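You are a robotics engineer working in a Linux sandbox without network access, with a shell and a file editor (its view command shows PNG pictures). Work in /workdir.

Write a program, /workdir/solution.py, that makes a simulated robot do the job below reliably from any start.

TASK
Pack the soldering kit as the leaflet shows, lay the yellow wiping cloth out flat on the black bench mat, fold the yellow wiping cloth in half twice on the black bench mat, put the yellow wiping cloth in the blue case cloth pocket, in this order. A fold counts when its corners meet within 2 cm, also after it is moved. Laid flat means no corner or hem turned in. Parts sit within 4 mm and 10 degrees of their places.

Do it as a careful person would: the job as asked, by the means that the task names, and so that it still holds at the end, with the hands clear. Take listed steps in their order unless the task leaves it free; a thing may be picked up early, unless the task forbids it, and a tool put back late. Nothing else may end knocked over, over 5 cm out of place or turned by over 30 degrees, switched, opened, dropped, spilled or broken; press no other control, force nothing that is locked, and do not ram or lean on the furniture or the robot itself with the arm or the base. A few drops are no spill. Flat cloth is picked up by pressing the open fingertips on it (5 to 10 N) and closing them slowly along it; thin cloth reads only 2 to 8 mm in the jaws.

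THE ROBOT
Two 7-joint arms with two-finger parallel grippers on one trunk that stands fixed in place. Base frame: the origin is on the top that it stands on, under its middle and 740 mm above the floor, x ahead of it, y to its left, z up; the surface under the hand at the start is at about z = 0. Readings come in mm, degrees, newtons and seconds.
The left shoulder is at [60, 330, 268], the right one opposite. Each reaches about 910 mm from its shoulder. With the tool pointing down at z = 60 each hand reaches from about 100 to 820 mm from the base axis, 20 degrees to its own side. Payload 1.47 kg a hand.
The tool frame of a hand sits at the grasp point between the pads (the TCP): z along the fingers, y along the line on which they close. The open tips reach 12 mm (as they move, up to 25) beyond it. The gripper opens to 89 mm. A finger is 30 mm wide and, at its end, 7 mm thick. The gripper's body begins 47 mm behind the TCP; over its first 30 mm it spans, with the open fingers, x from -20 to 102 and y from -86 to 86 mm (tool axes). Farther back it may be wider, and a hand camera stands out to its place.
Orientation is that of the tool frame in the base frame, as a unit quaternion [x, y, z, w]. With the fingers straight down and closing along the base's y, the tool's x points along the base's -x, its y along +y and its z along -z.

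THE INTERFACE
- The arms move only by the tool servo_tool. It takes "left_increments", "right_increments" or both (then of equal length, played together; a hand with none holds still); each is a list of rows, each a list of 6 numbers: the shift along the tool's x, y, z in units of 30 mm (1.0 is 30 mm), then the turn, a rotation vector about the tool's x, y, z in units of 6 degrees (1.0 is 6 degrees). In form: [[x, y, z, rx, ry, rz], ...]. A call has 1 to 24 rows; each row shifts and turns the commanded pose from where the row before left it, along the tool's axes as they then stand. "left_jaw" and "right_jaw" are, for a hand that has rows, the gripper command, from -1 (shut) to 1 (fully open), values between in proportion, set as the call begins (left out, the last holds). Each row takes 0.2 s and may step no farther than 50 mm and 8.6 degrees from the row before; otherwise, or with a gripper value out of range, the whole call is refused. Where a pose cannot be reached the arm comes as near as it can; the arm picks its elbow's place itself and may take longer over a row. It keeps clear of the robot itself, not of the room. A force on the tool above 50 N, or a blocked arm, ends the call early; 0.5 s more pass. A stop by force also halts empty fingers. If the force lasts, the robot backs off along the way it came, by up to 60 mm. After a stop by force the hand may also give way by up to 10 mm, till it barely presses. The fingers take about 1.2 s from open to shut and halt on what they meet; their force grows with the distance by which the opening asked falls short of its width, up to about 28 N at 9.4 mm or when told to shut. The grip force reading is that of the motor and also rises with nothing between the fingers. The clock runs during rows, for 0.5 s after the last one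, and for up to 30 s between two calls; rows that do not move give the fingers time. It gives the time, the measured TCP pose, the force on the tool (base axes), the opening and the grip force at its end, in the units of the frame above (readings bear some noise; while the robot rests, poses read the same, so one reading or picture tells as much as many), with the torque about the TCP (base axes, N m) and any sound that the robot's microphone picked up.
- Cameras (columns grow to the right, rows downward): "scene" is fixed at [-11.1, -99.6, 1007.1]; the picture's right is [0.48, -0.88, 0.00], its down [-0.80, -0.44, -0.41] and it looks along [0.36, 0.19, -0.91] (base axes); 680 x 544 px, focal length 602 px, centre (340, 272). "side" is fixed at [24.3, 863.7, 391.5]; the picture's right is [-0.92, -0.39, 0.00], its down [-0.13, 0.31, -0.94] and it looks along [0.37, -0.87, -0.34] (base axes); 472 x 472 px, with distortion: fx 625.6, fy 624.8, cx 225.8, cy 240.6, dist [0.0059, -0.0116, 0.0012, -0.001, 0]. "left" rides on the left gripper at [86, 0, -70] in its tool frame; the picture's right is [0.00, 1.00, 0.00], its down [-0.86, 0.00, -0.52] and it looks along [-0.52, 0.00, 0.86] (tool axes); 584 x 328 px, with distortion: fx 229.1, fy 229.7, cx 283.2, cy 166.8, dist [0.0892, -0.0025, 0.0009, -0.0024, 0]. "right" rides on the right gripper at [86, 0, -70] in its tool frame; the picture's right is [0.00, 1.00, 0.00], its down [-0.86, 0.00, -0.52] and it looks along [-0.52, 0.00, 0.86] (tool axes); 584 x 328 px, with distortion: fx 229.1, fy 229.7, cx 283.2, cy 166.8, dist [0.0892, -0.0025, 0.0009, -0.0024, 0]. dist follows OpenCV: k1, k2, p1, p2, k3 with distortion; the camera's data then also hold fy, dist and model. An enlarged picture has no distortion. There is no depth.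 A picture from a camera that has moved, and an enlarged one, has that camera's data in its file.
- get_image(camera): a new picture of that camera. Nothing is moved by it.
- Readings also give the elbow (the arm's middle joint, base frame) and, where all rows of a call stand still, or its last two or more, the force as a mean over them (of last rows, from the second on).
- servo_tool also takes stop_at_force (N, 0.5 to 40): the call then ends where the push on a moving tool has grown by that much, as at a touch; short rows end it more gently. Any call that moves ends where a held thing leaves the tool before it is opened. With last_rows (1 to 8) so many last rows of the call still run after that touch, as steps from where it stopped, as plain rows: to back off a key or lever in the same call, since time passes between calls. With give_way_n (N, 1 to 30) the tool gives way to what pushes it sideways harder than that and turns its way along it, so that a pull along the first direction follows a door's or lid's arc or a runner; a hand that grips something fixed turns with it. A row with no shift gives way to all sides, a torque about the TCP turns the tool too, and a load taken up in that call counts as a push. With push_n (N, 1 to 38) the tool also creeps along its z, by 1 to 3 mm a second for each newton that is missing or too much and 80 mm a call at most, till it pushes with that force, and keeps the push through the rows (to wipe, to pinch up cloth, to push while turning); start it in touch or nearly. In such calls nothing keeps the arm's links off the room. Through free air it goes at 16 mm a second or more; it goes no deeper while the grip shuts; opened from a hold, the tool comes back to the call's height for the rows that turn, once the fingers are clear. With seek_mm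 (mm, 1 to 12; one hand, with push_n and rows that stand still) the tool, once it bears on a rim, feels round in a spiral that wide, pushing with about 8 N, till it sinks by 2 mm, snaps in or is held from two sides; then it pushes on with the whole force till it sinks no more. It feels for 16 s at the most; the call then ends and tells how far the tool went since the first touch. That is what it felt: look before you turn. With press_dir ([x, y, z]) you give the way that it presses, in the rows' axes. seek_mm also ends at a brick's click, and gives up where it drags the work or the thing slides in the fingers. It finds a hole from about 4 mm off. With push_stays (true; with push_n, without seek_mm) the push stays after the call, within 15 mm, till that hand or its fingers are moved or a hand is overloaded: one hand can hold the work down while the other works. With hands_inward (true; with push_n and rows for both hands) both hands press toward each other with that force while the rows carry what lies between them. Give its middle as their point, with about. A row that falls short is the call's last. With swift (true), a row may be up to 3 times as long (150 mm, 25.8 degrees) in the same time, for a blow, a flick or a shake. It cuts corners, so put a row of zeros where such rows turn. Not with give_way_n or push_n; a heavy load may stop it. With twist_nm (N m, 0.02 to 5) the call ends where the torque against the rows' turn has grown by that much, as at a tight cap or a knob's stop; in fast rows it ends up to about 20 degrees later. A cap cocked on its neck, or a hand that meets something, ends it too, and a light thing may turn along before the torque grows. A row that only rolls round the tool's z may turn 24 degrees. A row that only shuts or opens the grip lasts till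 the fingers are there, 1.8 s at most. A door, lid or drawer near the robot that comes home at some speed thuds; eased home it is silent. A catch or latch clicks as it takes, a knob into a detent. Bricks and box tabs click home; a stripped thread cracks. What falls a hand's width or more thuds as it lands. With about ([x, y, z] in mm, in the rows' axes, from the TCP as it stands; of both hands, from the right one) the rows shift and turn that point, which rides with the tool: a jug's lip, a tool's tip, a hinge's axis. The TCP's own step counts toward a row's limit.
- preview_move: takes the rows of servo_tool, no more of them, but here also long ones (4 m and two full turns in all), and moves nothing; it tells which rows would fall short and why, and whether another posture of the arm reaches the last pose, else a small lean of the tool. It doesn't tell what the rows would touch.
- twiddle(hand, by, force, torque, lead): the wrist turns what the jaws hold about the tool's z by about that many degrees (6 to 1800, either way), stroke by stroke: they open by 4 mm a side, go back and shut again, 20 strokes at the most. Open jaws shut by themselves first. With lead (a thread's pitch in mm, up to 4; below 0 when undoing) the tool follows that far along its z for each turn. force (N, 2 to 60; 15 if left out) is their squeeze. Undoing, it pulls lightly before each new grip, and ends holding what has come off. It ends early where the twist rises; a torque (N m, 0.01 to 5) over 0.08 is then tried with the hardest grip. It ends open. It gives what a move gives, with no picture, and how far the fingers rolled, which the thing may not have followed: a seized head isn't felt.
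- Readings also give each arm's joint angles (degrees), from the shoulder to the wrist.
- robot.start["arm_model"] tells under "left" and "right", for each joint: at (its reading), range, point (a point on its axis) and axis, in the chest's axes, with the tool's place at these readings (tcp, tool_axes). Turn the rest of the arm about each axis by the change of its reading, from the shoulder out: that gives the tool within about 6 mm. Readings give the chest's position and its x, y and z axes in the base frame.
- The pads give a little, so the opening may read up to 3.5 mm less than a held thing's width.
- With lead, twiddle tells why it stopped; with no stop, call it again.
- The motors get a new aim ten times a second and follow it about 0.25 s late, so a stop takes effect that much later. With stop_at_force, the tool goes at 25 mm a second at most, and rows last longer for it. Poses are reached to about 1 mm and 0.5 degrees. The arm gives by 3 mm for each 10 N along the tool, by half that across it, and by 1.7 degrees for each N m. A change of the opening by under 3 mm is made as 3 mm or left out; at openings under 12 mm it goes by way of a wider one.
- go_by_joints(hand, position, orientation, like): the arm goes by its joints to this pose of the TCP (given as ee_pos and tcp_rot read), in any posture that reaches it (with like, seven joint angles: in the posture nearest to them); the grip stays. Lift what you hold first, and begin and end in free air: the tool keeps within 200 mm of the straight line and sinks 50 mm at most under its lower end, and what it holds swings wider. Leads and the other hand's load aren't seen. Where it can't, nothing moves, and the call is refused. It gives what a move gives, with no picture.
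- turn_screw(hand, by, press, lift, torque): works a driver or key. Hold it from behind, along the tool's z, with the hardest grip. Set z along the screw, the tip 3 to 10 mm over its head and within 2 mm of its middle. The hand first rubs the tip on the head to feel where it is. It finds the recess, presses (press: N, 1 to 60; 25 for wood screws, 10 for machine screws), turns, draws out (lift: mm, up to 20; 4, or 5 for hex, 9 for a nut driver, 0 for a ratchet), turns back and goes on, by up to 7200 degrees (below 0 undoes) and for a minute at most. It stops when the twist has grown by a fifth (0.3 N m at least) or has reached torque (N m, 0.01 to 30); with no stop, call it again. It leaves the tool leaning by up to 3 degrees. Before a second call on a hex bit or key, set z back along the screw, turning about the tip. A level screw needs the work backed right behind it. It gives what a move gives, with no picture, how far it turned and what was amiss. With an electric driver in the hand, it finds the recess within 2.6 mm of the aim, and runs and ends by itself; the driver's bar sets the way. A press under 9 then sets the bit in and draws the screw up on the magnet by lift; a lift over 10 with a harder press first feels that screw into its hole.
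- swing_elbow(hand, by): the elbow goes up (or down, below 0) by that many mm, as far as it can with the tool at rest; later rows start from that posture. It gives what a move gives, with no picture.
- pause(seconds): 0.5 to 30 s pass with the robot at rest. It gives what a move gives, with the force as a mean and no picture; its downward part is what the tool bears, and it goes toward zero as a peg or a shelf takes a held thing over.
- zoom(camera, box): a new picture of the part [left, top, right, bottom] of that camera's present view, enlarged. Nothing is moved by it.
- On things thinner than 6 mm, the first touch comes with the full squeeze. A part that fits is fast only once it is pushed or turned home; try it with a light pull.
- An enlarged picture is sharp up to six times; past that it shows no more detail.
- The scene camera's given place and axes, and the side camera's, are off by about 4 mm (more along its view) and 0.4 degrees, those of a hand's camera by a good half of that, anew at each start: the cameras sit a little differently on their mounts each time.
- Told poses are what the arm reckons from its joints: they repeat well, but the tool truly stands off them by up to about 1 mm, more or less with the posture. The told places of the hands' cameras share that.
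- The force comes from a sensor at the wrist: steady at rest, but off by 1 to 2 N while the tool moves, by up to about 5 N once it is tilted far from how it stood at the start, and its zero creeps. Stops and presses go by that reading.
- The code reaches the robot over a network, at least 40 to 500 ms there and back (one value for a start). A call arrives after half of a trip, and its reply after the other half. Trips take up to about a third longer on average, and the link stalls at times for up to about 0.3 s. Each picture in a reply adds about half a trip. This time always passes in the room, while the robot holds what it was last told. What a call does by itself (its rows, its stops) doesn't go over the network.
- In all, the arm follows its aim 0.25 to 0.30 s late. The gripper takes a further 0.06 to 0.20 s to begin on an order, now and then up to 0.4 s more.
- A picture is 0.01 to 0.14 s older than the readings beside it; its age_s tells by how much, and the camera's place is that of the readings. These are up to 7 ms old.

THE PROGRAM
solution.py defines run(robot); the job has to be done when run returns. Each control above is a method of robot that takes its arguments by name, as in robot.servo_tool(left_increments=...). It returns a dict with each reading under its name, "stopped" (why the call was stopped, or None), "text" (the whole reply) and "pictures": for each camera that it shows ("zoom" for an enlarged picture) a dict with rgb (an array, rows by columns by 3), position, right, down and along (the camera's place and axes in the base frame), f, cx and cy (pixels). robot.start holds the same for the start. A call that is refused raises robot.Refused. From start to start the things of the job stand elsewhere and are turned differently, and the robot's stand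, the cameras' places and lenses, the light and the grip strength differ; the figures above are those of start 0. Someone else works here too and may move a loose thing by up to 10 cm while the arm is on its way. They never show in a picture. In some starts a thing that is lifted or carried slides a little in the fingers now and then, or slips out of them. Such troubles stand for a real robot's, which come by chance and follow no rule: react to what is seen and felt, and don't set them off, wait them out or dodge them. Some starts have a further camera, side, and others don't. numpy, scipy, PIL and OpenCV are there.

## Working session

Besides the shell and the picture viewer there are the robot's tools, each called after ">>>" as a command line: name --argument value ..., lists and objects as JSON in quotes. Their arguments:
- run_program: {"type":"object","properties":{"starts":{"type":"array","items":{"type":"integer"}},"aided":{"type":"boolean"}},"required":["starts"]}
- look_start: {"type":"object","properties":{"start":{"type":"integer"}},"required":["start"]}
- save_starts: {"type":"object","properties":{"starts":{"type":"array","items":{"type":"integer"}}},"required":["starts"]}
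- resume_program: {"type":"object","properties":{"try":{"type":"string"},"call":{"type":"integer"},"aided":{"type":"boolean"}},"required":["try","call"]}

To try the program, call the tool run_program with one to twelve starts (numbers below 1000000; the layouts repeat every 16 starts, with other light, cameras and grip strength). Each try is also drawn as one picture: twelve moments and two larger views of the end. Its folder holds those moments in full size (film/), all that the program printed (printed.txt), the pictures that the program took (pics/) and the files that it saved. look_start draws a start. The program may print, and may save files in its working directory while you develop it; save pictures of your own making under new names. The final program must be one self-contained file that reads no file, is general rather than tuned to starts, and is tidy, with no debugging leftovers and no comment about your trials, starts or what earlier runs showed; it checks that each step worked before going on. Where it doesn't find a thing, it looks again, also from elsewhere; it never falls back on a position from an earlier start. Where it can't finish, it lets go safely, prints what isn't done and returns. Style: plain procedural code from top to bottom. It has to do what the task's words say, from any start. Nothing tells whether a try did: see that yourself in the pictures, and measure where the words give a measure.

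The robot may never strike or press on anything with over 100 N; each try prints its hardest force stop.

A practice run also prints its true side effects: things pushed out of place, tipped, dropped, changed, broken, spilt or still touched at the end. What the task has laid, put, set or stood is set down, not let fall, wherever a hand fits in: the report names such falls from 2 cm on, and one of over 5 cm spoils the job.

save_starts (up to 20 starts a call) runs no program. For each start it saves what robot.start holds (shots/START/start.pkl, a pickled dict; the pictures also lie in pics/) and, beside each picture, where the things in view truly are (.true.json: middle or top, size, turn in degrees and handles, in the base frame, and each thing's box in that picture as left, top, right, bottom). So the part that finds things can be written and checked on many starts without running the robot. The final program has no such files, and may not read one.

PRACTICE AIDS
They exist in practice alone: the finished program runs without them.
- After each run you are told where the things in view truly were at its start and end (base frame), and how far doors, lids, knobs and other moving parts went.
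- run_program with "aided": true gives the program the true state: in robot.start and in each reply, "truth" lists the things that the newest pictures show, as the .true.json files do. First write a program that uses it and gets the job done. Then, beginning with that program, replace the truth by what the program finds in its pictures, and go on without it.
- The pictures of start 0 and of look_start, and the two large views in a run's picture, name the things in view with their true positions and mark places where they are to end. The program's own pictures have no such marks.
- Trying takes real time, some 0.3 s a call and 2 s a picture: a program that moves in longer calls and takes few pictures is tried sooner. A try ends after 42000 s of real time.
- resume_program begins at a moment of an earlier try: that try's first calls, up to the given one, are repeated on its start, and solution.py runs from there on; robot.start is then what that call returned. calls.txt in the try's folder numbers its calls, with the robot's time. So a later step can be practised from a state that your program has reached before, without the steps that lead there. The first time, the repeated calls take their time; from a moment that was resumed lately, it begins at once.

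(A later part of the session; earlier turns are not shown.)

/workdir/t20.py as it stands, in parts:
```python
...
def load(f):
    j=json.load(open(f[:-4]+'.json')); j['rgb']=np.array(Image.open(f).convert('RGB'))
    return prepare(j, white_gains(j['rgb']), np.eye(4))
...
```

>>> run_program --starts '[5412,5430,5450,5470,5473,5491,5512,5531,5543,5561,5568,5596]'

```text
start 5412: the program ran to its end; ended at 715 s after 447 calls; force stops 0; side effects: none; picture: runs/064_start5412/film.png
truly, at the start (base frame, mm): orange gas can middle [437.0, 115.0, 55.0], turned 47.0 degrees; heat gel bottle middle [234.0, 137.0, 40.0], turned 13.0 degrees; red fitting brush middle [278.0, 68.0, 13.0], turned -98.0 degrees; blue fitting brush middle [273.0, 4.0, 13.0], turned -80.0 degrees; small flux tin middle [424.0, -73.0, 18.0], turned 137.0 degrees; green solder reel middle [349.0, 143.0, 23.0], turned -91.0 degrees; red tape spool middle [253.0, -90.0, 14.0], turned -122.0 degrees; brown abrasive block middle [158.0, 26.0, 15.0], turned -56.0 degrees; small olive box middle [383.0, 38.0, 16.0], turned 100.0 degrees; yellow wiping cloth middle [309.0, -221.0, 6.0], its own corners [[175.0, -148.0, 3.0], [168.0, -327.0, 1.0], [441.0, -354.0, 1.0], [446.0, -119.0, 4.0]], 64% lying open; black bench mat top [322.0, 0.0, 2.0], turned 90.0 degrees; blue case cloth pocket top [431.0, 330.0, 4.0], turned 90.0 degrees; blue soldering case middle [345.0, 330.0, 19.0], turned -90.0 degrees; yellow pipe tail middle [363.0, -386.0, 49.0], turned 90.0 degrees; soldering kit leaflet middle [595.0, -10.0, 133.0], turned -90.0 degrees; blue pipe tail middle [311.0, -386.0, 49.0], turned 90.0 degrees
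truly, at the end (base frame, mm): orange gas can middle [316.0, 404.0, 57.0], turned 46.0 degrees; heat gel bottle middle [315.0, 343.0, 42.0], turned 13.0 degrees; red fitting brush middle [315.0, 293.0, 64.0], turned -178.0 degrees; blue fitting brush middle [315.0, 247.0, 64.0], turned -138.0 degrees; small flux tin middle [253.0, 399.0, 20.0], turned 134.0 degrees; green solder reel middle [252.0, 326.0, 25.0], turned -94.0 degrees; red tape spool middle [253.0, 258.0, 16.0], turned -113.0 degrees; brown abrasive block middle [196.0, 378.0, 17.0], turned -90.0 degrees; small olive box middle [197.0, 275.0, 18.0], turned 90.0 degrees; yellow wiping cloth middle [426.0, 334.0, 11.0], its own corners [[494.0, 252.0, 16.0], [490.0, 262.0, 5.0], [494.0, 258.0, 7.0], [490.0, 252.0, 10.0]], 24% lying open; black bench mat top [322.0, 0.0, 2.0], turned 90.0 degrees; blue case cloth pocket top [431.0, 330.0, 4.0], turned 90.0 degrees; manifold leaflet middle [509.0, -670.0, 133.0], turned -90.0 degrees; new cartridge middle [205.0, 665.0, 30.0], turned 90.0 degrees; push-fit stop end middle [194.0, -553.0, 15.0], turned 90.0 degrees; blue pipe tail middle [311.0, -386.0, 49.0], turned 90.0 degrees

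start 5430: the program ran to its end; ended at 771 s after 372 calls; force stops 0; side effects: none; picture: runs/064_start5430/film.png
truly, at the start (base frame, mm): orange gas can middle [426.0, -42.0, 55.0], turned -14.0 degrees; heat gel bottle middle [400.0, 42.0, 40.0], turned 58.0 degrees; red fitting brush middle [299.0, 78.0, 13.0], turned -91.0 degrees; blue fitting brush middle [295.0, 28.0, 13.0], turned -90.0 degrees; small flux tin middle [338.0, -61.0, 18.0], turned -90.0 degrees; green solder reel middle [388.0, 146.0, 23.0], turned -134.0 degrees; red tape spool middle [233.0, -70.0, 14.0], turned 8.0 degrees; brown abrasive block middle [169.0, -12.0, 15.0], turned 106.0 degrees; small olive box middle [293.0, 140.0, 16.0], turned -148.0 degrees; yellow wiping cloth middle [309.0, -221.0, 6.0], its own corners [[175.0, -148.0, 3.0], [168.0, -327.0, 1.0], [441.0, -354.0, 1.0], [446.0, -119.0, 4.0]], 64% lying open; black bench mat top [322.0, 0.0, 2.0], turned 90.0 degrees; blue case cloth pocket top [431.0, 330.0, 4.0], turned 90.0 degrees; soldering kit leaflet middle [595.0, -10.0, 133.0], turned -90.0 degrees; yellow pipe tail middle [363.0, -386.0, 49.0], turned 90.0 degrees; blue pipe tail middle [311.0, -386.0, 49.0], turned 90.0 degrees; blue soldering case middle [345.0, 330.0, 19.0], turned -90.0 degrees
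truly, at the end (base frame, mm): orange gas can middle [315.0, 405.0, 57.0], turned -14.0 degrees; heat gel bottle middle [315.0, 343.0, 42.0], turned 59.0 degrees; red fitting brush middle [314.0, 292.0, 64.0], turned -179.0 degrees; blue fitting brush middle [314.0, 248.0, 64.0], turned -179.0 degrees; small flux tin middle [291.0, 28.0, 18.0], turned -160.0 degrees; green solder reel middle [252.0, 326.0, 25.0], turned -134.0 degrees; red tape spool middle [252.0, 257.0, 16.0], turned 10.0 degrees; brown abrasive block middle [169.0, -12.0, 15.0], turned 106.0 degrees; small olive box middle [293.0, 140.0, 16.0], turned -148.0 degrees; yellow wiping cloth middle [309.0, -221.0, 6.0], its own corners [[175.0, -148.0, 3.0], [168.0, -327.0, 1.0], [441.0, -354.0, 1.0], [446.0, -119.0, 4.0]], 64% lying open; black bench mat top [322.0, 0.0, 2.0], turned 90.0 degrees; blue case cloth pocket top [431.0, 330.0, 4.0], turned 90.0 degrees; manifold leaflet middle [509.0, -670.0, 133.0], turned -90.0 degrees; new cartridge middle [205.0, 665.0, 30.0], turned 90.0 degrees; push-fit stop end middle [194.0, -553.0, 15.0], turned 90.0 degrees; blue pipe tail middle [311.0, -386.0, 49.0], turned 90.0 degrees
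Not done: packing the kit, laying the cloth flat, the first fold, the second fold, putting the cloth in its pocket (the flux tin is not packed).

start 5450: the program ran to its end; ended at 732 s after 417 calls; force stops 0; side effects: none; picture: runs/064_start5450/film.png
truly, at the start (base frame, mm): orange gas can middle [400.0, 23.0, 55.0], turned 100.0 degrees; heat gel bottle middle [413.0, 119.0, 40.0], turned 48.0 degrees; red fitting brush middle [272.0, 64.0, 13.0], turned -105.0 degrees; blue fitting brush middle [273.0, -33.0, 13.0], turned -107.0 degrees; small flux tin middle [423.0, -59.0, 18.0], turned -27.0 degrees; green solder reel middle [290.0, 145.0, 23.0], turned 38.0 degrees; red tape spool middle [149.0, 45.0, 14.0], turned -128.0 degrees; brown abrasive block middle [146.0, -36.0, 15.0], turned 162.0 degrees; small olive box middle [182.0, 160.0, 16.0], turned 69.0 degrees; yellow wiping cloth middle [309.0, -221.0, 6.0], its own corners [[175.0, -148.0, 3.0], [167.0, -327.0, 1.0], [441.0, -354.0, 1.0], [446.0, -120.0, 4.0]], 64% lying open; black bench mat top [322.0, 0.0, 2.0], turned 90.0 degrees; blue case cloth pocket top [431.0, 330.0, 4.0], turned 90.0 degrees; soldering kit leaflet middle [595.0, -10.0, 133.0], turned -90.0 degrees; blue soldering case middle [345.0, 330.0, 19.0], turned -90.0 degrees; yellow pipe tail middle [363.0, -386.0, 49.0], turned 90.0 degrees; blue pipe tail middle [311.0, -386.0, 49.0], turned 90.0 degrees
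truly, at the end (base frame, mm): orange gas can middle [315.0, 405.0, 57.0], turned 100.0 degrees; heat gel bottle middle [314.0, 344.0, 42.0], turned 48.0 degrees; red fitting brush middle [315.0, 292.0, 64.0], turned -178.0 degrees; blue fitting brush middle [314.0, 248.0, 64.0], turned -178.0 degrees; small flux tin middle [252.0, 401.0, 20.0], turned -29.0 degrees; green solder reel middle [252.0, 326.0, 25.0], turned 38.0 degrees; red tape spool middle [252.0, 258.0, 16.0], turned -115.0 degrees; brown abrasive block middle [196.0, 377.0, 17.0], turned 90.0 degrees; small olive box middle [197.0, 276.0, 18.0], turned 90.0 degrees; yellow wiping cloth middle [429.0, 318.0, 12.0], its own corners [[502.0, 252.0, 16.0], [501.0, 246.0, 5.0], [506.0, 248.0, 5.0], [496.0, 246.0, 14.0]], 24% lying open; black bench mat top [322.0, 0.0, 2.0], turned 90.0 degrees; blue case cloth pocket top [431.0, 330.0, 4.0], turned 90.0 degrees; manifold leaflet middle [509.0, -670.0, 133.0], turned -90.0 degrees; new cartridge middle [205.0, 665.0, 30.0], turned 90.0 degrees; blue pipe tail middle [311.0, -386.0, 49.0], turned 90.0 degrees; pressure reducer leaflet middle [469.0, 805.0, 133.0], turned -90.0 degrees

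start 5470: the program ran to its end; ended at 763 s after 433 calls; force stops 0; side effects: none; picture: runs/064_start5470/film.png
truly, at the start (base frame, mm): orange gas can middle [407.0, 72.0, 55.0], turned -15.0 degrees; heat gel bottle middle [372.0, 142.0, 40.0], turned 36.0 degrees; red fitting brush middle [303.0, 54.0, 13.0], turned -81.0 degrees; blue fitting brush middle [368.0, -4.0, 13.0], turned -90.0 degrees; small flux tin middle [161.0, 74.0, 18.0], turned 126.0 degrees; green solder reel middle [298.0, 134.0, 23.0], turned 163.0 degrees; red tape spool middle [263.0, -79.0, 14.0], turned -82.0 degrees; brown abrasive block middle [201.0, -99.0, 15.0], turned -98.0 degrees; small olive box middle [215.0, 148.0, 16.0], turned -6.0 degrees; yellow wiping cloth middle [335.0, -220.0, 10.0], its own corners [[215.0, -136.0, 16.0], [191.0, -320.0, 1.0], [464.0, -350.0, 1.0], [475.0, -121.0, 3.0]], 64% lying open; black bench mat top [323.0, 0.0, 2.0], turned 90.0 degrees; blue case cloth pocket top [431.0, 330.0, 4.0], turned 90.0 degrees; soldering kit leaflet middle [595.0, -10.0, 133.0], turned -90.0 degrees; blue soldering case middle [345.0, 330.0, 19.0], turned -90.0 degrees; yellow pipe tail middle [363.0, -386.0, 49.0], turned 90.0 degrees; blue pipe tail middle [311.0, -386.0, 49.0], turned 90.0 degrees
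truly, at the end (base frame, mm): orange gas can middle [314.0, 403.0, 57.0], turned -16.0 degrees; heat gel bottle middle [315.0, 342.0, 42.0], turned 37.0 degrees; red fitting brush middle [314.0, 290.0, 64.0], turned -178.0 degrees; blue fitting brush middle [314.0, 246.0, 64.0], turned -180.0 degrees; small flux tin middle [252.0, 398.0, 20.0], turned 128.0 degrees; green solder reel middle [252.0, 325.0, 25.0], turned 163.0 degrees; red tape spool middle [252.0, 257.0, 16.0], turned -81.0 degrees; brown abrasive block middle [197.0, 377.0, 17.0], turned -90.0 degrees; small olive box middle [196.0, 273.0, 18.0], turned -90.0 degrees; yellow wiping cloth middle [418.0, 329.0, 13.0], its own corners [[482.0, 251.0, 16.0], [477.0, 249.0, 6.0], [488.0, 258.0, 6.0], [485.0, 253.0, 13.0]], 24% lying open; black bench mat top [323.0, 0.0, 2.0], turned 90.0 degrees; blue case cloth pocket top [431.0, 329.0, 4.0], turned 90.0 degrees; manifold leaflet middle [509.0, -670.0, 133.0], turned -90.0 degrees; new cartridge middle [205.0, 665.0, 30.0], turned 90.0 degrees; push-fit stop end middle [194.0, -553.0, 15.0], turned 90.0 degrees; blue pipe tail middle [311.0, -386.0, 49.0], turned 90.0 degrees

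start 5473: the program ran to its end; ended at 680 s after 448 calls; force stops 0; side effects: none; picture: runs/064_start5473/film.png
truly, at the start (base frame, mm): orange gas can middle [440.0, -15.0, 55.0], turned 139.0 degrees; heat gel bottle middle [247.0, -41.0, 40.0], turned -171.0 degrees; red fitting brush middle [275.0, 75.0, 13.0], turned -90.0 degrees; blue fitting brush middle [287.0, 25.0, 13.0], turned -93.0 degrees; small flux tin middle [424.0, 114.0, 18.0], turned -41.0 degrees; green solder reel middle [228.0, 134.0, 23.0], turned 167.0 degrees; red tape spool middle [327.0, 138.0, 14.0], turned 10.0 degrees; brown abrasive block middle [147.0, 41.0, 15.0], turned 78.0 degrees; small olive box middle [148.0, 140.0, 16.0], turned -98.0 degrees; yellow wiping cloth middle [303.0, -232.0, 9.0], its own corners [[169.0, -156.0, 3.0], [162.0, -336.0, 1.0], [434.0, -363.0, 1.0], [440.0, -128.0, 3.0]], 64% lying open; black bench mat top [323.0, 0.0, 2.0], turned 90.0 degrees; blue case cloth pocket top [431.0, 330.0, 4.0], turned 90.0 degrees; soldering kit leaflet middle [595.0, -10.0, 133.0], turned -90.0 degrees; blue soldering case middle [345.0, 330.0, 19.0], turned -90.0 degrees; yellow pipe tail middle [363.0, -386.0, 49.0], turned 90.0 degrees; blue pipe tail middle [311.0, -386.0, 49.0], turned 90.0 degrees
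truly, at the end (base frame, mm): orange gas can middle [315.0, 404.0, 57.0], turned 136.0 degrees; heat gel bottle middle [315.0, 343.0, 42.0], turned -172.0 degrees; red fitting brush middle [314.0, 292.0, 64.0], turned 178.0 degrees; blue fitting brush middle [315.0, 248.0, 64.0], turned 179.0 degrees; small flux tin middle [253.0, 400.0, 20.0], turned -41.0 degrees; green solder reel middle [252.0, 326.0, 25.0], turned 167.0 degrees; red tape spool middle [251.0, 257.0, 16.0], turned 29.0 degrees; brown abrasive block middle [196.0, 378.0, 17.0], turned 90.0 degrees; small olive box middle [195.0, 276.0, 18.0], turned -89.0 degrees; yellow wiping cloth middle [426.0, 325.0, 12.0], its own corners [[495.0, 254.0, 16.0], [493.0, 251.0, 5.0], [500.0, 255.0, 6.0], [495.0, 250.0, 14.0]], 25% lying open; black bench mat top [323.0, 0.0, 2.0], turned 90.0 degrees; blue case cloth pocket top [431.0, 330.0, 4.0], turned 90.0 degrees; manifold leaflet middle [509.0, -670.0, 133.0], turned -90.0 degrees; pressure reducer leaflet middle [469.0, 805.0, 133.0], turned -90.0 degrees; blue pipe tail middle [311.0, -386.0, 49.0], turned 90.0 degrees; yellow pipe tail middle [363.0, -386.0, 49.0], turned 90.0 degrees

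start 5491: the program ran to its end; ended at 1039 s after 391 calls; force stops 0; side effects: none; picture: runs/064_start5491/film.png
truly, at the start (base frame, mm): orange gas can middle [390.0, 125.0, 55.0], turned 40.0 degrees; heat gel bottle middle [376.0, 191.0, 40.0], turned 178.0 degrees; red fitting brush middle [274.0, 161.0, 13.0], turned -105.0 degrees; blue fitting brush middle [271.0, 101.0, 13.0], turned -94.0 degrees; small flux tin middle [361.0, 23.0, 18.0], turned -59.0 degrees; green solder reel middle [417.0, 264.0, 23.0], turned 90.0 degrees; red tape spool middle [172.0, 187.0, 14.0], turned -177.0 degrees; brown abrasive block middle [213.0, 31.0, 15.0], turned -50.0 degrees; small olive box middle [217.0, 251.0, 16.0], turned -154.0 degrees; yellow wiping cloth middle [256.0, -123.0, 10.0], its own corners [[124.0, -45.0, 1.0], [117.0, -227.0, 1.0], [390.0, -250.0, 1.0], [392.0, -16.0, 3.0]], 64% lying open; black bench mat top [323.0, 100.0, 2.0], turned 90.0 degrees; blue case cloth pocket top [431.0, 430.0, 4.0], turned 90.0 degrees; soldering kit leaflet middle [595.0, 90.0, 133.0], turned -90.0 degrees; blue soldering case middle [345.0, 430.0, 19.0], turned -90.0 degrees; yellow pipe tail middle [363.0, -286.0, 49.0], turned 90.0 degrees; blue pipe tail middle [311.0, -286.0, 49.0], turned 90.0 degrees
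truly, at the end (base frame, mm): orange gas can middle [302.0, 212.0, 22.0], turned 83.0 degrees; heat gel bottle middle [315.0, 443.0, 42.0], turned 176.0 degrees; red fitting brush middle [382.0, 116.0, 13.0], turned -120.0 degrees; blue fitting brush middle [271.0, 101.0, 13.0], turned -94.0 degrees; small flux tin middle [361.0, 23.0, 18.0], turned -59.0 degrees; green solder reel middle [262.0, 159.0, 23.0], turned 90.0 degrees; red tape spool middle [172.0, 187.0, 14.0], turned -177.0 degrees; brown abrasive block middle [213.0, 31.0, 15.0], turned -50.0 degrees; small olive box middle [295.0, 41.0, 16.0], turned -105.0 degrees; yellow wiping cloth middle [256.0, -123.0, 10.0], its own corners [[124.0, -45.0, 1.0], [117.0, -227.0, 1.0], [390.0, -250.0, 1.0], [392.0, -16.0, 3.0]], 64% lying open; black bench mat top [323.0, 100.0, 2.0], turned 90.0 degrees; blue case cloth pocket top [431.0, 430.0, 4.0], turned 90.0 degrees; manifold leaflet middle [509.0, -570.0, 133.0], turned -90.0 degrees; push-fit stop end middle [194.0, -559.0, 15.0], turned 90.0 degrees; yellow valve handle middle [188.0, -610.0, 10.0], turned -99.0 degrees; push-fit stop end middle [182.0, -506.0, 15.0], turned 90.0 degrees
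Not done: packing the kit, laying the cloth flat, the first fold, the second fold, putting the cloth in its pocket (the gas can is not packed).

start 5512: the program ran to its end; ended at 740 s after 510 calls; force stops 0; side effects: none; picture: runs/064_start5512/film.png
truly, at the start (base frame, mm): orange gas can middle [393.0, 208.0, 55.0], turned 156.0 degrees; heat gel bottle middle [258.0, 232.0, 40.0], turned -124.0 degrees; red fitting brush middle [275.0, 175.0, 13.0], turned -90.0 degrees; blue fitting brush middle [279.0, 135.0, 13.0], turned -90.0 degrees; small flux tin middle [440.0, 26.0, 18.0], turned -74.0 degrees; green solder reel middle [411.0, 129.0, 23.0], turned -109.0 degrees; red tape spool middle [297.0, 6.0, 14.0], turned -52.0 degrees; brown abrasive block middle [185.0, 56.0, 15.0], turned 13.0 degrees; small olive box middle [153.0, 169.0, 16.0], turned -138.0 degrees; yellow wiping cloth middle [261.0, -132.0, 9.0], its own corners [[128.0, -57.0, 1.0], [123.0, -240.0, 1.0], [396.0, -259.0, 1.0], [395.0, -24.0, 3.0]], 63% lying open; black bench mat top [323.0, 100.0, 2.0], turned 90.0 degrees; blue case cloth pocket top [431.0, 430.0, 4.0], turned 90.0 degrees; yellow pipe tail middle [363.0, -286.0, 49.0], turned 90.0 degrees; blue pipe tail middle [311.0, -286.0, 49.0], turned 90.0 degrees; soldering kit leaflet middle [595.0, 90.0, 133.0], turned -90.0 degrees; blue soldering case middle [345.0, 430.0, 19.0], turned -90.0 degrees
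truly, at the end (base frame, mm): orange gas can middle [308.0, 519.0, 57.0], turned 159.0 degrees; heat gel bottle middle [310.0, 457.0, 42.0], turned -121.0 degrees; red fitting brush middle [313.0, 406.0, 64.0], turned 176.0 degrees; blue fitting brush middle [316.0, 363.0, 64.0], turned -179.0 degrees; small flux tin middle [245.0, 510.0, 20.0], turned -71.0 degrees; green solder reel middle [250.0, 436.0, 25.0], turned -105.0 degrees; red tape spool middle [253.0, 367.0, 16.0], turned -48.0 degrees; brown abrasive block middle [189.0, 485.0, 17.0], turned 93.0 degrees; small olive box middle [196.0, 382.0, 18.0], turned 94.0 degrees; yellow wiping cloth middle [422.0, 430.0, 13.0], its own corners [[487.0, 351.0, 20.0], [489.0, 361.0, 5.0], [492.0, 359.0, 6.0], [486.0, 350.0, 13.0]], 23% lying open; black bench mat top [323.0, 100.0, 2.0], turned 90.0 degrees; blue case cloth pocket top [427.0, 452.0, 4.0], turned 94.0 degrees; manifold leaflet middle [509.0, -570.0, 133.0], turned -90.0 degrees; yellow valve handle middle [188.0, -610.0, 10.0], turned -99.0 degrees; blue soldering case middle [341.0, 447.0, 19.0], turned -86.0 degrees; new cartridge middle [205.0, 765.0, 30.0], turned 90.0 degrees

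start 5531: the program ran to its end; ended at 842 s after 543 calls; force stops 0; side effects: none; picture: runs/064_start5531/film.png
truly, at the start (base frame, mm): orange gas can middle [417.0, -236.0, 55.0], turned -126.0 degrees; heat gel bottle middle [177.0, -150.0, 40.0], turned 168.0 degrees; red fitting brush middle [275.0, -120.0, 13.0], turned -89.0 degrees; blue fitting brush middle [278.0, -178.0, 13.0], turned -83.0 degrees; small flux tin middle [385.0, -162.0, 18.0], turned 90.0 degrees; green solder reel middle [430.0, -90.0, 23.0], turned 159.0 degrees; red tape spool middle [346.0, -257.0, 14.0], turned 71.0 degrees; brown abrasive block middle [208.0, -238.0, 15.0], turned 170.0 degrees; small olive box middle [268.0, -49.0, 16.0], turned -135.0 degrees; yellow wiping cloth middle [309.0, -421.0, 6.0], its own corners [[175.0, -348.0, 3.0], [168.0, -527.0, 1.0], [441.0, -554.0, 1.0], [446.0, -319.0, 4.0]], 64% lying open; black bench mat top [323.0, -200.0, 2.0], turned 90.0 degrees; blue case cloth pocket top [431.0, 130.0, 4.0], turned 90.0 degrees; yellow pipe tail middle [363.0, -586.0, 49.0], turned 90.0 degrees; blue pipe tail middle [311.0, -586.0, 49.0], turned 90.0 degrees; red pipe tail middle [259.0, -586.0, 49.0], turned 90.0 degrees; soldering kit leaflet middle [595.0, -210.0, 133.0], turned -90.0 degrees
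truly, at the end (base frame, mm): orange gas can middle [314.0, 205.0, 57.0], turned -126.0 degrees; heat gel bottle middle [315.0, 143.0, 42.0], turned 169.0 degrees; red fitting brush middle [314.0, 93.0, 64.0], turned -176.0 degrees; blue fitting brush middle [314.0, 48.0, 64.0], turned -177.0 degrees; small flux tin middle [253.0, 201.0, 20.0], turned 91.0 degrees; green solder reel middle [253.0, 127.0, 25.0], turned 162.0 degrees; red tape spool middle [252.0, 58.0, 16.0], turned 74.0 degrees; brown abrasive block middle [197.0, 178.0, 17.0], turned 90.0 degrees; small olive box middle [196.0, 74.0, 18.0], turned -90.0 degrees; yellow wiping cloth middle [328.0, -219.0, 3.0], its own corners [[176.0, -60.0, 4.0], [210.0, -379.0, 3.0], [477.0, -365.0, 7.0], [450.0, -41.0, 3.0]], 99% lying open; black bench mat top [323.0, -200.0, 2.0], turned 90.0 degrees; blue case cloth pocket top [431.0, 130.0, 4.0], turned 90.0 degrees; pressure reducer leaflet middle [468.0, 605.0, 133.0], turned -90.0 degrees; blue pipe tail middle [311.0, -586.0, 49.0], turned 90.0 degrees; yellow pipe tail middle [363.0, -586.0, 49.0], turned 90.0 degrees; red pipe tail middle [259.0, -586.0, 49.0], turned 90.0 degrees
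Not done: laying the cloth flat, the first fold, the second fold, putting the cloth in its pocket (the cloth does not lie flat).

start 5543: the program ran to its end; ended at 631 s after 439 calls; force stops 0; side effects: none; picture: runs/064_start5543/film.png
truly, at the start (base frame, mm): orange gas can middle [412.0, 37.0, 55.0], turned 143.0 degrees; heat gel bottle middle [316.0, 139.0, 40.0], turned -6.0 degrees; red fitting brush middle [275.0, 75.0, 13.0], turned -90.0 degrees; blue fitting brush middle [299.0, 27.0, 13.0], turned -87.0 degrees; small flux tin middle [343.0, -44.0, 18.0], turned 78.0 degrees; green solder reel middle [194.0, 127.0, 23.0], turned 86.0 degrees; red tape spool middle [417.0, 113.0, 14.0], turned -161.0 degrees; brown abrasive block middle [213.0, -64.0, 15.0], turned -103.0 degrees; small olive box middle [252.0, 148.0, 16.0], turned -88.0 degrees; yellow wiping cloth middle [321.0, -236.0, 10.0], its own corners [[188.0, -158.0, 3.0], [180.0, -338.0, 1.0], [453.0, -365.0, 1.0], [459.0, -132.0, 3.0]], 64% lying open; black bench mat top [322.0, 0.0, 2.0], turned 90.0 degrees; blue case cloth pocket top [431.0, 330.0, 4.0], turned 90.0 degrees; soldering kit leaflet middle [595.0, -10.0, 133.0], turned -90.0 degrees; yellow pipe tail middle [363.0, -386.0, 49.0], turned 90.0 degrees; blue pipe tail middle [311.0, -386.0, 49.0], turned 90.0 degrees; blue soldering case middle [345.0, 330.0, 19.0], turned -90.0 degrees
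truly, at the end (base frame, mm): orange gas can middle [315.0, 405.0, 57.0], turned 145.0 degrees; heat gel bottle middle [314.0, 344.0, 42.0], turned -6.0 degrees; red fitting brush middle [315.0, 292.0, 64.0], turned 179.0 degrees; blue fitting brush middle [315.0, 248.0, 64.0], turned 179.0 degrees; small flux tin middle [253.0, 400.0, 20.0], turned 81.0 degrees; green solder reel middle [252.0, 326.0, 25.0], turned 86.0 degrees; red tape spool middle [254.0, 258.0, 16.0], turned -163.0 degrees; brown abrasive block middle [196.0, 377.0, 17.0], turned -90.0 degrees; small olive box middle [195.0, 276.0, 18.0], turned -90.0 degrees; yellow wiping cloth middle [425.0, 327.0, 12.0], its own corners [[498.0, 258.0, 15.0], [486.0, 251.0, 5.0], [491.0, 248.0, 6.0], [496.0, 255.0, 9.0]], 25% lying open; black bench mat top [322.0, 0.0, 2.0], turned 90.0 degrees; blue case cloth pocket top [431.0, 330.0, 4.0], turned 90.0 degrees; manifold leaflet middle [509.0, -670.0, 133.0], turned -90.0 degrees; push-fit stop end middle [194.0, -553.0, 15.0], turned 90.0 degrees; blue pipe tail middle [311.0, -386.0, 49.0], turned 90.0 degrees; pressure reducer leaflet middle [468.0, 805.0, 133.0], turned -90.0 degrees

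start 5561: the program ran to its end; ended at 683 s after 438 calls; force stops 0; side effects: none; picture: runs/064_start5561/film.png
truly, at the start (base frame, mm): orange gas can middle [422.0, 76.0, 55.0], turned -108.0 degrees; heat gel bottle middle [442.0, 143.0, 40.0], turned -30.0 degrees; red fitting brush middle [272.0, 73.0, 13.0], turned -88.0 degrees; blue fitting brush middle [283.0, 17.0, 13.0], turned -102.0 degrees; small flux tin middle [434.0, -56.0, 18.0], turned -84.0 degrees; green solder reel middle [345.0, 158.0, 23.0], turned -143.0 degrees; red tape spool middle [342.0, -101.0, 14.0], turned 2.0 degrees; brown abrasive block middle [157.0, -32.0, 15.0], turned 14.0 degrees; small olive box middle [204.0, 136.0, 16.0], turned -97.0 degrees; yellow wiping cloth middle [309.0, -221.0, 6.0], its own corners [[175.0, -148.0, 3.0], [168.0, -327.0, 1.0], [441.0, -354.0, 1.0], [446.0, -119.0, 4.0]], 64% lying open; black bench mat top [322.0, 0.0, 2.0], turned 90.0 degrees; blue case cloth pocket top [431.0, 330.0, 4.0], turned 90.0 degrees; blue soldering case middle [345.0, 330.0, 19.0], turned -90.0 degrees; soldering kit leaflet middle [595.0, -10.0, 133.0], turned -90.0 degrees; yellow pipe tail middle [363.0, -386.0, 49.0], turned 90.0 degrees; blue pipe tail middle [311.0, -386.0, 49.0], turned 90.0 degrees
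truly, at the end (base frame, mm): orange gas can middle [315.0, 406.0, 57.0], turned -108.0 degrees; heat gel bottle middle [314.0, 343.0, 42.0], turned -30.0 degrees; red fitting brush middle [315.0, 293.0, 64.0], turned -176.0 degrees; blue fitting brush middle [314.0, 248.0, 64.0], turned -177.0 degrees; small flux tin middle [253.0, 399.0, 20.0], turned -84.0 degrees; green solder reel middle [252.0, 326.0, 25.0], turned -143.0 degrees; red tape spool middle [252.0, 257.0, 16.0], turned 2.0 degrees; brown abrasive block middle [197.0, 378.0, 17.0], turned 90.0 degrees; small olive box middle [197.0, 276.0, 18.0], turned -90.0 degrees; yellow wiping cloth middle [428.0, 333.0, 12.0], its own corners [[503.0, 257.0, 14.0], [495.0, 266.0, 5.0], [498.0, 263.0, 7.0], [498.0, 258.0, 12.0]], 24% lying open; black bench mat top [322.0, 0.0, 2.0], turned 90.0 degrees; blue case cloth pocket top [431.0, 330.0, 4.0], turned 90.0 degrees; manifold leaflet middle [509.0, -670.0, 133.0], turned -90.0 degrees; new cartridge middle [205.0, 665.0, 30.0], turned 90.0 degrees; push-fit stop end middle [194.0, -553.0, 15.0], turned 90.0 degrees; pressure reducer leaflet middle [468.0, 805.0, 133.0], turned -90.0 degrees

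start 5568: the program ran to its end; ended at 681 s after 415 calls; force stops 0; side effects: none; picture: runs/064_start5568/film.png
truly, at the start (base frame, mm): orange gas can middle [416.0, -84.0, 55.0], turned -84.0 degrees; heat gel bottle middle [418.0, 152.0, 40.0], turned -45.0 degrees; red fitting brush middle [262.0, 80.0, 13.0], turned -93.0 degrees; blue fitting brush middle [235.0, 25.0, 13.0], turned -85.0 degrees; small flux tin middle [388.0, 42.0, 18.0], turned 101.0 degrees; green solder reel middle [335.0, 143.0, 23.0], turned 116.0 degrees; red tape spool middle [408.0, -26.0, 14.0], turned -177.0 degrees; brown abrasive block middle [288.0, -53.0, 15.0], turned -81.0 degrees; small olive box middle [221.0, 145.0, 16.0], turned 37.0 degrees; yellow wiping cloth middle [309.0, -221.0, 6.0], its own corners [[175.0, -148.0, 3.0], [168.0, -327.0, 1.0], [441.0, -354.0, 1.0], [446.0, -119.0, 4.0]], 64% lying open; black bench mat top [322.0, 0.0, 2.0], turned 90.0 degrees; blue case cloth pocket top [431.0, 330.0, 4.0], turned 90.0 degrees; soldering kit leaflet middle [595.0, -10.0, 133.0], turned -90.0 degrees; blue soldering case middle [345.0, 330.0, 19.0], turned -90.0 degrees; yellow pipe tail middle [363.0, -386.0, 49.0], turned 90.0 degrees; blue pipe tail middle [311.0, -386.0, 49.0], turned 90.0 degrees
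truly, at the end (base frame, mm): orange gas can middle [315.0, 405.0, 57.0], turned -76.0 degrees; heat gel bottle middle [315.0, 344.0, 42.0], turned -44.0 degrees; red fitting brush middle [314.0, 292.0, 64.0], turned -177.0 degrees; blue fitting brush middle [315.0, 248.0, 64.0], turned -178.0 degrees; small flux tin middle [253.0, 401.0, 20.0], turned 102.0 degrees; green solder reel middle [253.0, 326.0, 25.0], turned 116.0 degrees; red tape spool middle [251.0, 259.0, 16.0], turned -164.0 degrees; brown abrasive block middle [195.0, 378.0, 17.0], turned -90.0 degrees; small olive box middle [196.0, 276.0, 18.0], turned 91.0 degrees; yellow wiping cloth middle [426.0, 314.0, 11.0], its own corners [[494.0, 238.0, 17.0], [493.0, 243.0, 5.0], [497.0, 241.0, 7.0], [491.0, 236.0, 9.0]], 24% lying open; black bench mat top [322.0, 0.0, 2.0], turned 90.0 degrees; blue case cloth pocket top [431.0, 330.0, 4.0], turned 90.0 degrees; manifold leaflet middle [509.0, -670.0, 133.0], turned -90.0 degrees; new cartridge middle [205.0, 665.0, 30.0], turned 90.0 degrees; blue pipe tail middle [311.0, -386.0, 49.0], turned 90.0 degrees; pressure reducer leaflet middle [468.0, 805.0, 133.0], turned -90.0 degrees

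start 5596: the program ran to its end; ended at 799 s after 477 calls; force stops 0; side effects: none; picture: runs/064_start5596/film.png
truly, at the start (base frame, mm): orange gas can middle [455.0, -57.0, 55.0], turned 147.0 degrees; heat gel bottle middle [426.0, 22.0, 40.0], turned 18.0 degrees; red fitting brush middle [281.0, 63.0, 13.0], turned -71.0 degrees; blue fitting brush middle [280.0, 0.0, 13.0], turned -90.0 degrees; small flux tin middle [353.0, -80.0, 18.0], turned 10.0 degrees; green solder reel middle [382.0, 130.0, 23.0], turned -97.0 degrees; red tape spool middle [153.0, -70.0, 14.0], turned 13.0 degrees; brown abrasive block middle [244.0, -71.0, 15.0], turned 41.0 degrees; small olive box middle [214.0, 135.0, 16.0], turned -163.0 degrees; yellow wiping cloth middle [309.0, -221.0, 6.0], its own corners [[175.0, -148.0, 3.0], [168.0, -327.0, 1.0], [441.0, -354.0, 1.0], [446.0, -119.0, 4.0]], 64% lying open; black bench mat top [322.0, 0.0, 2.0], turned 90.0 degrees; blue case cloth pocket top [431.0, 330.0, 4.0], turned 90.0 degrees; soldering kit leaflet middle [595.0, -10.0, 133.0], turned -90.0 degrees; blue soldering case middle [345.0, 330.0, 19.0], turned -90.0 degrees; yellow pipe tail middle [363.0, -386.0, 49.0], turned 90.0 degrees; blue pipe tail middle [311.0, -386.0, 49.0], turned 90.0 degrees
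truly, at the end (base frame, mm): orange gas can middle [315.0, 405.0, 57.0], turned 147.0 degrees; heat gel bottle middle [314.0, 342.0, 42.0], turned 18.0 degrees; red fitting brush middle [315.0, 291.0, 64.0], turned 174.0 degrees; blue fitting brush middle [315.0, 248.0, 64.0], turned 167.0 degrees; small flux tin middle [252.0, 399.0, 20.0], turned 11.0 degrees; green solder reel middle [252.0, 326.0, 25.0], turned -98.0 degrees; red tape spool middle [251.0, 257.0, 16.0], turned 30.0 degrees; brown abrasive block middle [195.0, 377.0, 17.0], turned 90.0 degrees; small olive box middle [195.0, 276.0, 18.0], turned -90.0 degrees; yellow wiping cloth middle [427.0, 322.0, 12.0], its own corners [[502.0, 259.0, 18.0], [490.0, 250.0, 5.0], [500.0, 252.0, 5.0], [493.0, 238.0, 9.0]], 25% lying open; black bench mat top [322.0, 0.0, 2.0], turned 90.0 degrees; blue case cloth pocket top [431.0, 330.0, 4.0], turned 90.0 degrees; manifold leaflet middle [509.0, -670.0, 133.0], turned -90.0 degrees; new cartridge middle [205.0, 665.0, 30.0], turned 90.0 degrees; blue pipe tail middle [311.0, -386.0, 49.0], turned 90.0 degrees; yellow pipe tail middle [363.0, -386.0, 49.0], turned 90.0 degrees
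```

```bash
cd /workdir; python3 - <<'E'
import glob,os,json,cv2,numpy as np
for s in (5430,5491,5512):
    d='runs/064_start%d'%s
    pics=sorted(glob.glob(d+'/pics/*.png'),key=lambda f:int(os.path.basename(f).split('_')[0]))
    out=[]
    for f in pics:
        b=os.path.basename(f)[:-4]
        if b.endswith(('left','right')):
            p=json.load(open(f[:-4]+'.json'))['position']; out.append('%s%s(%d,%d,%d)'%(b.split('_')[0],b.split('_')[1][0],*p))
        else: out.append(b.split('_')[0]+b.split('_')[1][0])
    print(s,' '.join(out)[:2300]); print()
E
cat src/e_look.py
```

```text
5430 000s 000l(346,168,321) 000r(329,-205,345) 000s 003s 008z 011z 013z 018z 022z 027z 028z 037l(359,-31,196) 041z 043z 048z 049l(274,267,185) 058l(272,268,190) 066l(383,-116,211) 070z 072z 077z 078l(273,328,199) 086l(272,329,220) 095r(190,77,123) 099z 101z 107z 108r(316,240,219) 115r(315,200,193) 123r(187,29,123) 127z 129z 135z 136r(316,196,219) 143r(315,154,191) 150r(151,-45,168) 153z 155z 159z 160r(171,279,139) 168r(171,279,137) 178l(306,122,174) 181z 183z 189z 190l(171,302,144) 197l(171,303,153) 203l(251,-83,167) 207z 209z 215z 216z 223l(276,-122,167) 226z 228z 234z 235z 238l(253,-89,300) 245l(287,57,194) 249z 250z 254l(254,-89,299) 260l(317,76,200) 264z 265z 269l(253,-90,300) 275l(281,56,193) 279z 280z 284l(255,-90,300) 290l(207,104,169) 295l(341,-198,122) 302l(301,50,205) 307z 308z 311l(254,-89,300) 321r(283,229,131) 332l(146,-285,170) 336z 337z 341l(253,-90,300) 347l(314,75,201) 351z 352z 356l(253,-89,300) 362l(354,189,176) 392l(251,-372,166) 399l(186,37,167) 404z 405z 408l(254,-90,300)

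5491 000s 000l(351,392,400) 000r(376,15,406) 000s 005s 010z 013z 015z 021z 025z 031z 032z 040l(334,117,197) 044z 047z 052z 053l(274,369,185) 061l(272,367,188) 070l(348,51,212) 074z 076z 082z 083z 087l(254,10,301) 094r(254,159,300) 102l(204,100,300) 104l(348,309,300) 111l(391,39,210) 115z 116z 120l(254,10,300) 128r(254,160,299) 135l(204,100,299) 137l(347,309,300) 144l(316,82,210) 147z 148z 152l(255,10,300) 159r(253,159,300) 165l(204,100,301) 168l(346,310,300) 174l(434,50,210) 178z 179z 182l(255,9,301) 190r(254,159,299) 198l(204,99,301) 200l(348,310,299) 206l(305,124,212) 210z 211z 214l(254,10,301) 221r(254,159,299) 227l(206,100,301) 230l(346,310,301) 236l(465,81,211) 239z 240z 244l(255,11,300) 251r(254,160,300) 258l(203,100,300) 260l(348,310,300) 266l(475,124,212) 271z 272z 275l(254,11,300) 282r(254,159,300) 289l(204,101,300) 291l(346,309,300) 298l(465,167,210) 302z 303z 306l(254,10,300) 314r(254,159,300) 320l(205,100,300) 323l(344,310,299) 330l(433,198,211) 336l(432,198,137) 339z 351r(205,178,158) 355z 357z 369r(293,289,170) 372z 374z 391l(357,204,174) 395z 397z 416r(423,199,152) 420z 422z

5512 000s 000l(319,329,385) 000r(300,-71,354) 000s 003s 008z 011z 013z 018z 022z 027z 028z 037l(173,210,197) 041z 043z 048z 049l(229,419,185) 057l(229,420,190) 066l(329,147,211) 070z 072z 077z 078l(253,441,199) 086l(252,442,219) 096r(164,175,123) 101z 103z 110z 111r(313,339,220) 118r(320,291,191) 127r(170,130,123) 130z 132z 138z 139r(313,296,219) 154r(317,258,193) 164l(214,-16,167) 168z 170z 174z 175l(168,334,138) 183l(168,334,138) 191l(327,105,172) 195z 197z 201z 202l(169,403,144) 210l(168,403,154) 218l(355,3,170) 221z 224z 228z 229l(168,476,140) 236l(167,478,143) 249l(112,135,198) 252z 279l(189,202,197) 283z 285z 290z 291l(194,322,168) 304z 305l(196,319,166) 312l(196,322,166) 319l(99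,36,171) 323z 325z 330z 331l(194,391,140) 338l(195,391,140) 343z 345z 347z 352z 353s 354z 365s 366z 392s 393z 405s 406z 433s 434z 447s 448z 472s 473z 521s 522z 553s 554z


# ---------------------------------------------------------------- looking

def take(job, camera, around=None):
    """A new view from a camera, enlarged around some points if they are given."""
    if around is None:
        picture = job['robot'].get_image(camera=camera)['pictures'][camera]
    else:
        whole = job['cameras'][camera]
        mounted = tool(job, camera) @ whole['pose'] if camera in HANDS else whole['pose']
        pixels, size = project(whole, around, mounted), np.array(whole['rgb'].shape[1::-1])
        half = np.minimum(max(*(np.ptp(pixels, axis=0) / size), 1 / 6), 1) * size / 2
        middle = np.clip((pixels.min(0) + pixels.max(0)) / 2, half, size - half)
        box = [int(value) for value in np.r_[middle - half, middle + half]]
        picture = job['robot'].zoom(camera=camera, box=box)['pictures']['zoom']
    return prepare(picture, job['gains'][camera], job['mounts'][camera])


def hiding(job, hand=None):
    """The solids that may hide some of the case: the parts and a looking hand's fingers."""
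    solids = [apply(pose, hull_of(name)) for name, pose in job['parts'].items()]
    if hand in HANDS:
        solids += list(apply(tool(job, hand), box_corners(hand_boxes(opening(job, hand))[:6])))
    return solids


def view_stance(place, yaw, height):
    """A stance from which the hand's camera looks down on a place."""
    back = turn('z', yaw) @ [.4 * (height + 70) - 86, 0, 0]
    return np.r_[place[:2] - back[:2], height, yaw, 0, 0]


def survey_case(job):
    """Finds the case and the mat, and with the case sets the cameras' errors right."""
    park(job)
    case = mat = None, 0
    for hand, y in ((None, 0), ('left', 300), ('left', 0), ('right', -300)):
        if hand:
            move(job, {hand: np.array([270, y, 380, 0, 0, 0.0])})
        view = take(job, hand or 'scene')
        park(job)
        case = surer(case, find_case(view))
        mat = surer(mat, find_mat(view, case[0])) if case[1] else mat
        if min(case[1], mat[1]) > .35:
            break
    if min(case[1], mat[1]) < .25:
        raise Unfinished('the case or the mat was not found')
    job['case'], job['mat'] = case[0], mat[0]

    foam = job['case'] @ frame((-80, 0, 0))
    views = []
    for yaw in (180, 90, 0):
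        travel(job, 'left', view_stance(np.maximum(foam[:3, 3], [285, -np.inf, 0]), yaw, 175))
        views.append(take(job, 'left', block_around(foam, (105, 115), HIGH_FOAM)))
    guess = find_case(views[-1])[0]
    job['case'], mount, support = snap(views, case_edges(), guess, (20, 20, 0, 0, 0, 5), 10, (2, 2, 2, .2, .2, .2))
    if support < .6:
        raise Unfinished('the case could not be measured')
    job['mounts']['left'] = mount
    park(job)
    calibrate(job, 'scene', (4, 4, 6, .4, .4, .4))
    travel(job, 'right', (*apply(job['case'], (-50, -150, 170)), -90, 45, 0))
    calibrate(job, 'right', (2, 2, 2, .2, .2, .2))


def calibrate(job, camera, freedom):
    view = take(job, camera, block_around(job['case'] @ frame((-70, 0, 0)), (115, 115), HIGH_FOAM))
    for reach in (20, 30, 12, 45):
        _, mount, support = snap([view], case_edges(hiding(job, camera)), job['case'], (0,) * 6, reach, freedom)
        log('calibrate', camera, support, mount[:3, 3])
        if support > .6:
            job['mounts'][camera] = job['mounts'][camera] @ mount
            return


def survey_mat(job):
    """Measures the cleared mat from close by, and with it sets the scene camera's error right once more."""
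    park(job, ['right'])
    views, edges = [], mat_edges(job['case'])
    for y, yaw in ((-70, 0), (130, 90), (30, 180)):
        travel(job, 'left', view_stance(apply(job['mat'], (0, y, 0)), yaw, 250))
        views.append(take(job, 'left', block_around(job['mat'], np.add(MAT_HALF, 20), MAT_TOP)))
    mat, _, support = snap(views, edges, job['mat'], (10, 10, 0, 0, 0, 2), 12, (1, 1, 1, .2, .2, .2))
    park(job)
    view = take(job, 'scene', block_around(job['mat'], np.add(MAT_HALF, 40), MAT_TOP))
    _, mount, agreement = snap([view], edges, mat, (0,) * 6, 12, (4, 4, 6, .4, .4, .4))
    log('mat', job['mat'][:2, 3], mat[:2, 3], heading(mat), support, agreement)
    if min(support, agreement) > .4:
        job['mat'], job['mounts']['scene'] = mat, job['mounts']['scene'] @ mount


def loose(job):
    return [name for name in PARTS if name not in job['packed']]


def resting_places(job, name):
    """Where a loose part may be: on or near the mat, after a fall also on the case, but not in another part."""
    places = lattice(*[np.arange(c, c + s, 3.0) for c, s in zip(BENCH_CORNER, BENCH_SIZE)], [MAT_TOP])
    x, y, _ = apply(np.linalg.inv(job['mat']), places).T
    possible = (x > -MAT_HALF[0] - 120) & (x < MAT_HALF[0] + 30) & (np.abs(y) < MAT_HALF[1] + 120)
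    local = apply(np.linalg.inv(job['case']), places)
    on_case = (np.abs(local[:, :2]) < CASE_HALF).all(1)
    places[on_case, 2] = case_height(local[on_case]) - 2
    places = places[np.where(on_case, name in job['dropped'], possible)]
    for each, pose in job['parts'].items():
        if each != name:
            for point in apply(pose, lattice([0], [0], np.linspace(10, PARTS[each]['size'][2] - 10, 8))):
                places = places[np.linalg.norm(places[:, :2] - point[:2], axis=1) > 15]
    return places


def track(job, view, name, least=.45):
    """Updates a part's pose from a view. Returns whether the view shows the part."""
    known = job['parts'].get(name)
    shown = known is not None and in_view(view, project(view, known[:3, 3]))
    found = refit(view, name, known, 5) if shown else (None, 0)
    if found[1] < (.9 if name in job['dropped'] else .6):
        places = resting_places(job, name)
        found = surer(found, find_part(view, name, places))
        if name in job['dropped'] or is_round(name) and found[1] < .3:
            found = surer(found, find_part(view, name, places, tipped=True))
    if .2 < found[1] < .6:
        pose, sure = refit(view, name, found[0], 5, uneven=True)
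        found = surer(found, (pose, sure - .1))
    if found[1] > least:
        job['parts'][name] = head_first(view, name, found[0])
    return found[1] > least


def track_case(job, view, camera):
    """The case's pose as a view shows it, or None. A case that has shifted is noted, with what it holds."""
    edges = case_edges(hiding(job, camera))
    case, _, support = snap([view], edges, job['case'], (4, 4, 1.5, .2, .2, 1), 5)
    if support < .45 and camera == 'scene':
        case, support = find_case(view, hiding(job))
    log('  case', support, case[:3, 3] - job['case'][:3, 3])
    if support < .45:
        return None
    if np.linalg.norm((case - job['case'])[:2, 3]) > 3.5:
        job['case'] = frame((*case[:2, 3], 0), turn('z', heading(case)))
        job['parts'].update({name: seat(name, job['case']) for name in job['packed']})
    return case


def lookouts(job):
    """Views of the mat and of the case from the hands' cameras, taken one by one as they are asked for."""
    for hand, base, place, yaw in (('left', 'mat', (-70, 30), 90), ('right', 'mat', (-70, -60), -90),
                                   ('left', 'mat', (0, 0), 0), ('left', 'case', (0, 0), 90)):
        park(job, [other(hand)])
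        travel(job, hand, view_stance(apply(job[base], (*place, 0)), yaw, 230))
        yield take(job, hand)


def survey_parts(job, names):
    """Finds the named parts, from the scene camera or else from the hands' cameras. Returns the missing ones."""
    park(job)
    track_case(job, take(job, 'scene', block_around(job['case'], np.add(CASE_HALF, 100), 60)), 'scene')
    view = take(job, 'scene', block_around(job['mat'] @ frame((-20, 0, 0)), np.add(MAT_HALF, 30), 60))
    job['mat'] = surer((job['mat'], .3), find_mat(view, job['case']))[0]
    cloth = bench_map(view, mask(view, 'yellow'), BENCH_CORNER, tuple(BENCH_SIZE // 8), 8, 10) > .5
    cells = np.argwhere(cv2.morphologyEx(cloth.astype(np.uint8), cv2.MORPH_OPEN, np.ones((9, 9))))
    job['cloth'] = np.c_[cells * 8 + BENCH_CORNER, np.full(len(cells), 12)]
    missing = [name for name in names if not track(job, view, name)]
    for view in lookouts(job) if missing else ():
        missing = [name for name in missing if not track(job, view, name)]
        if not missing:
            break
    return missing
```

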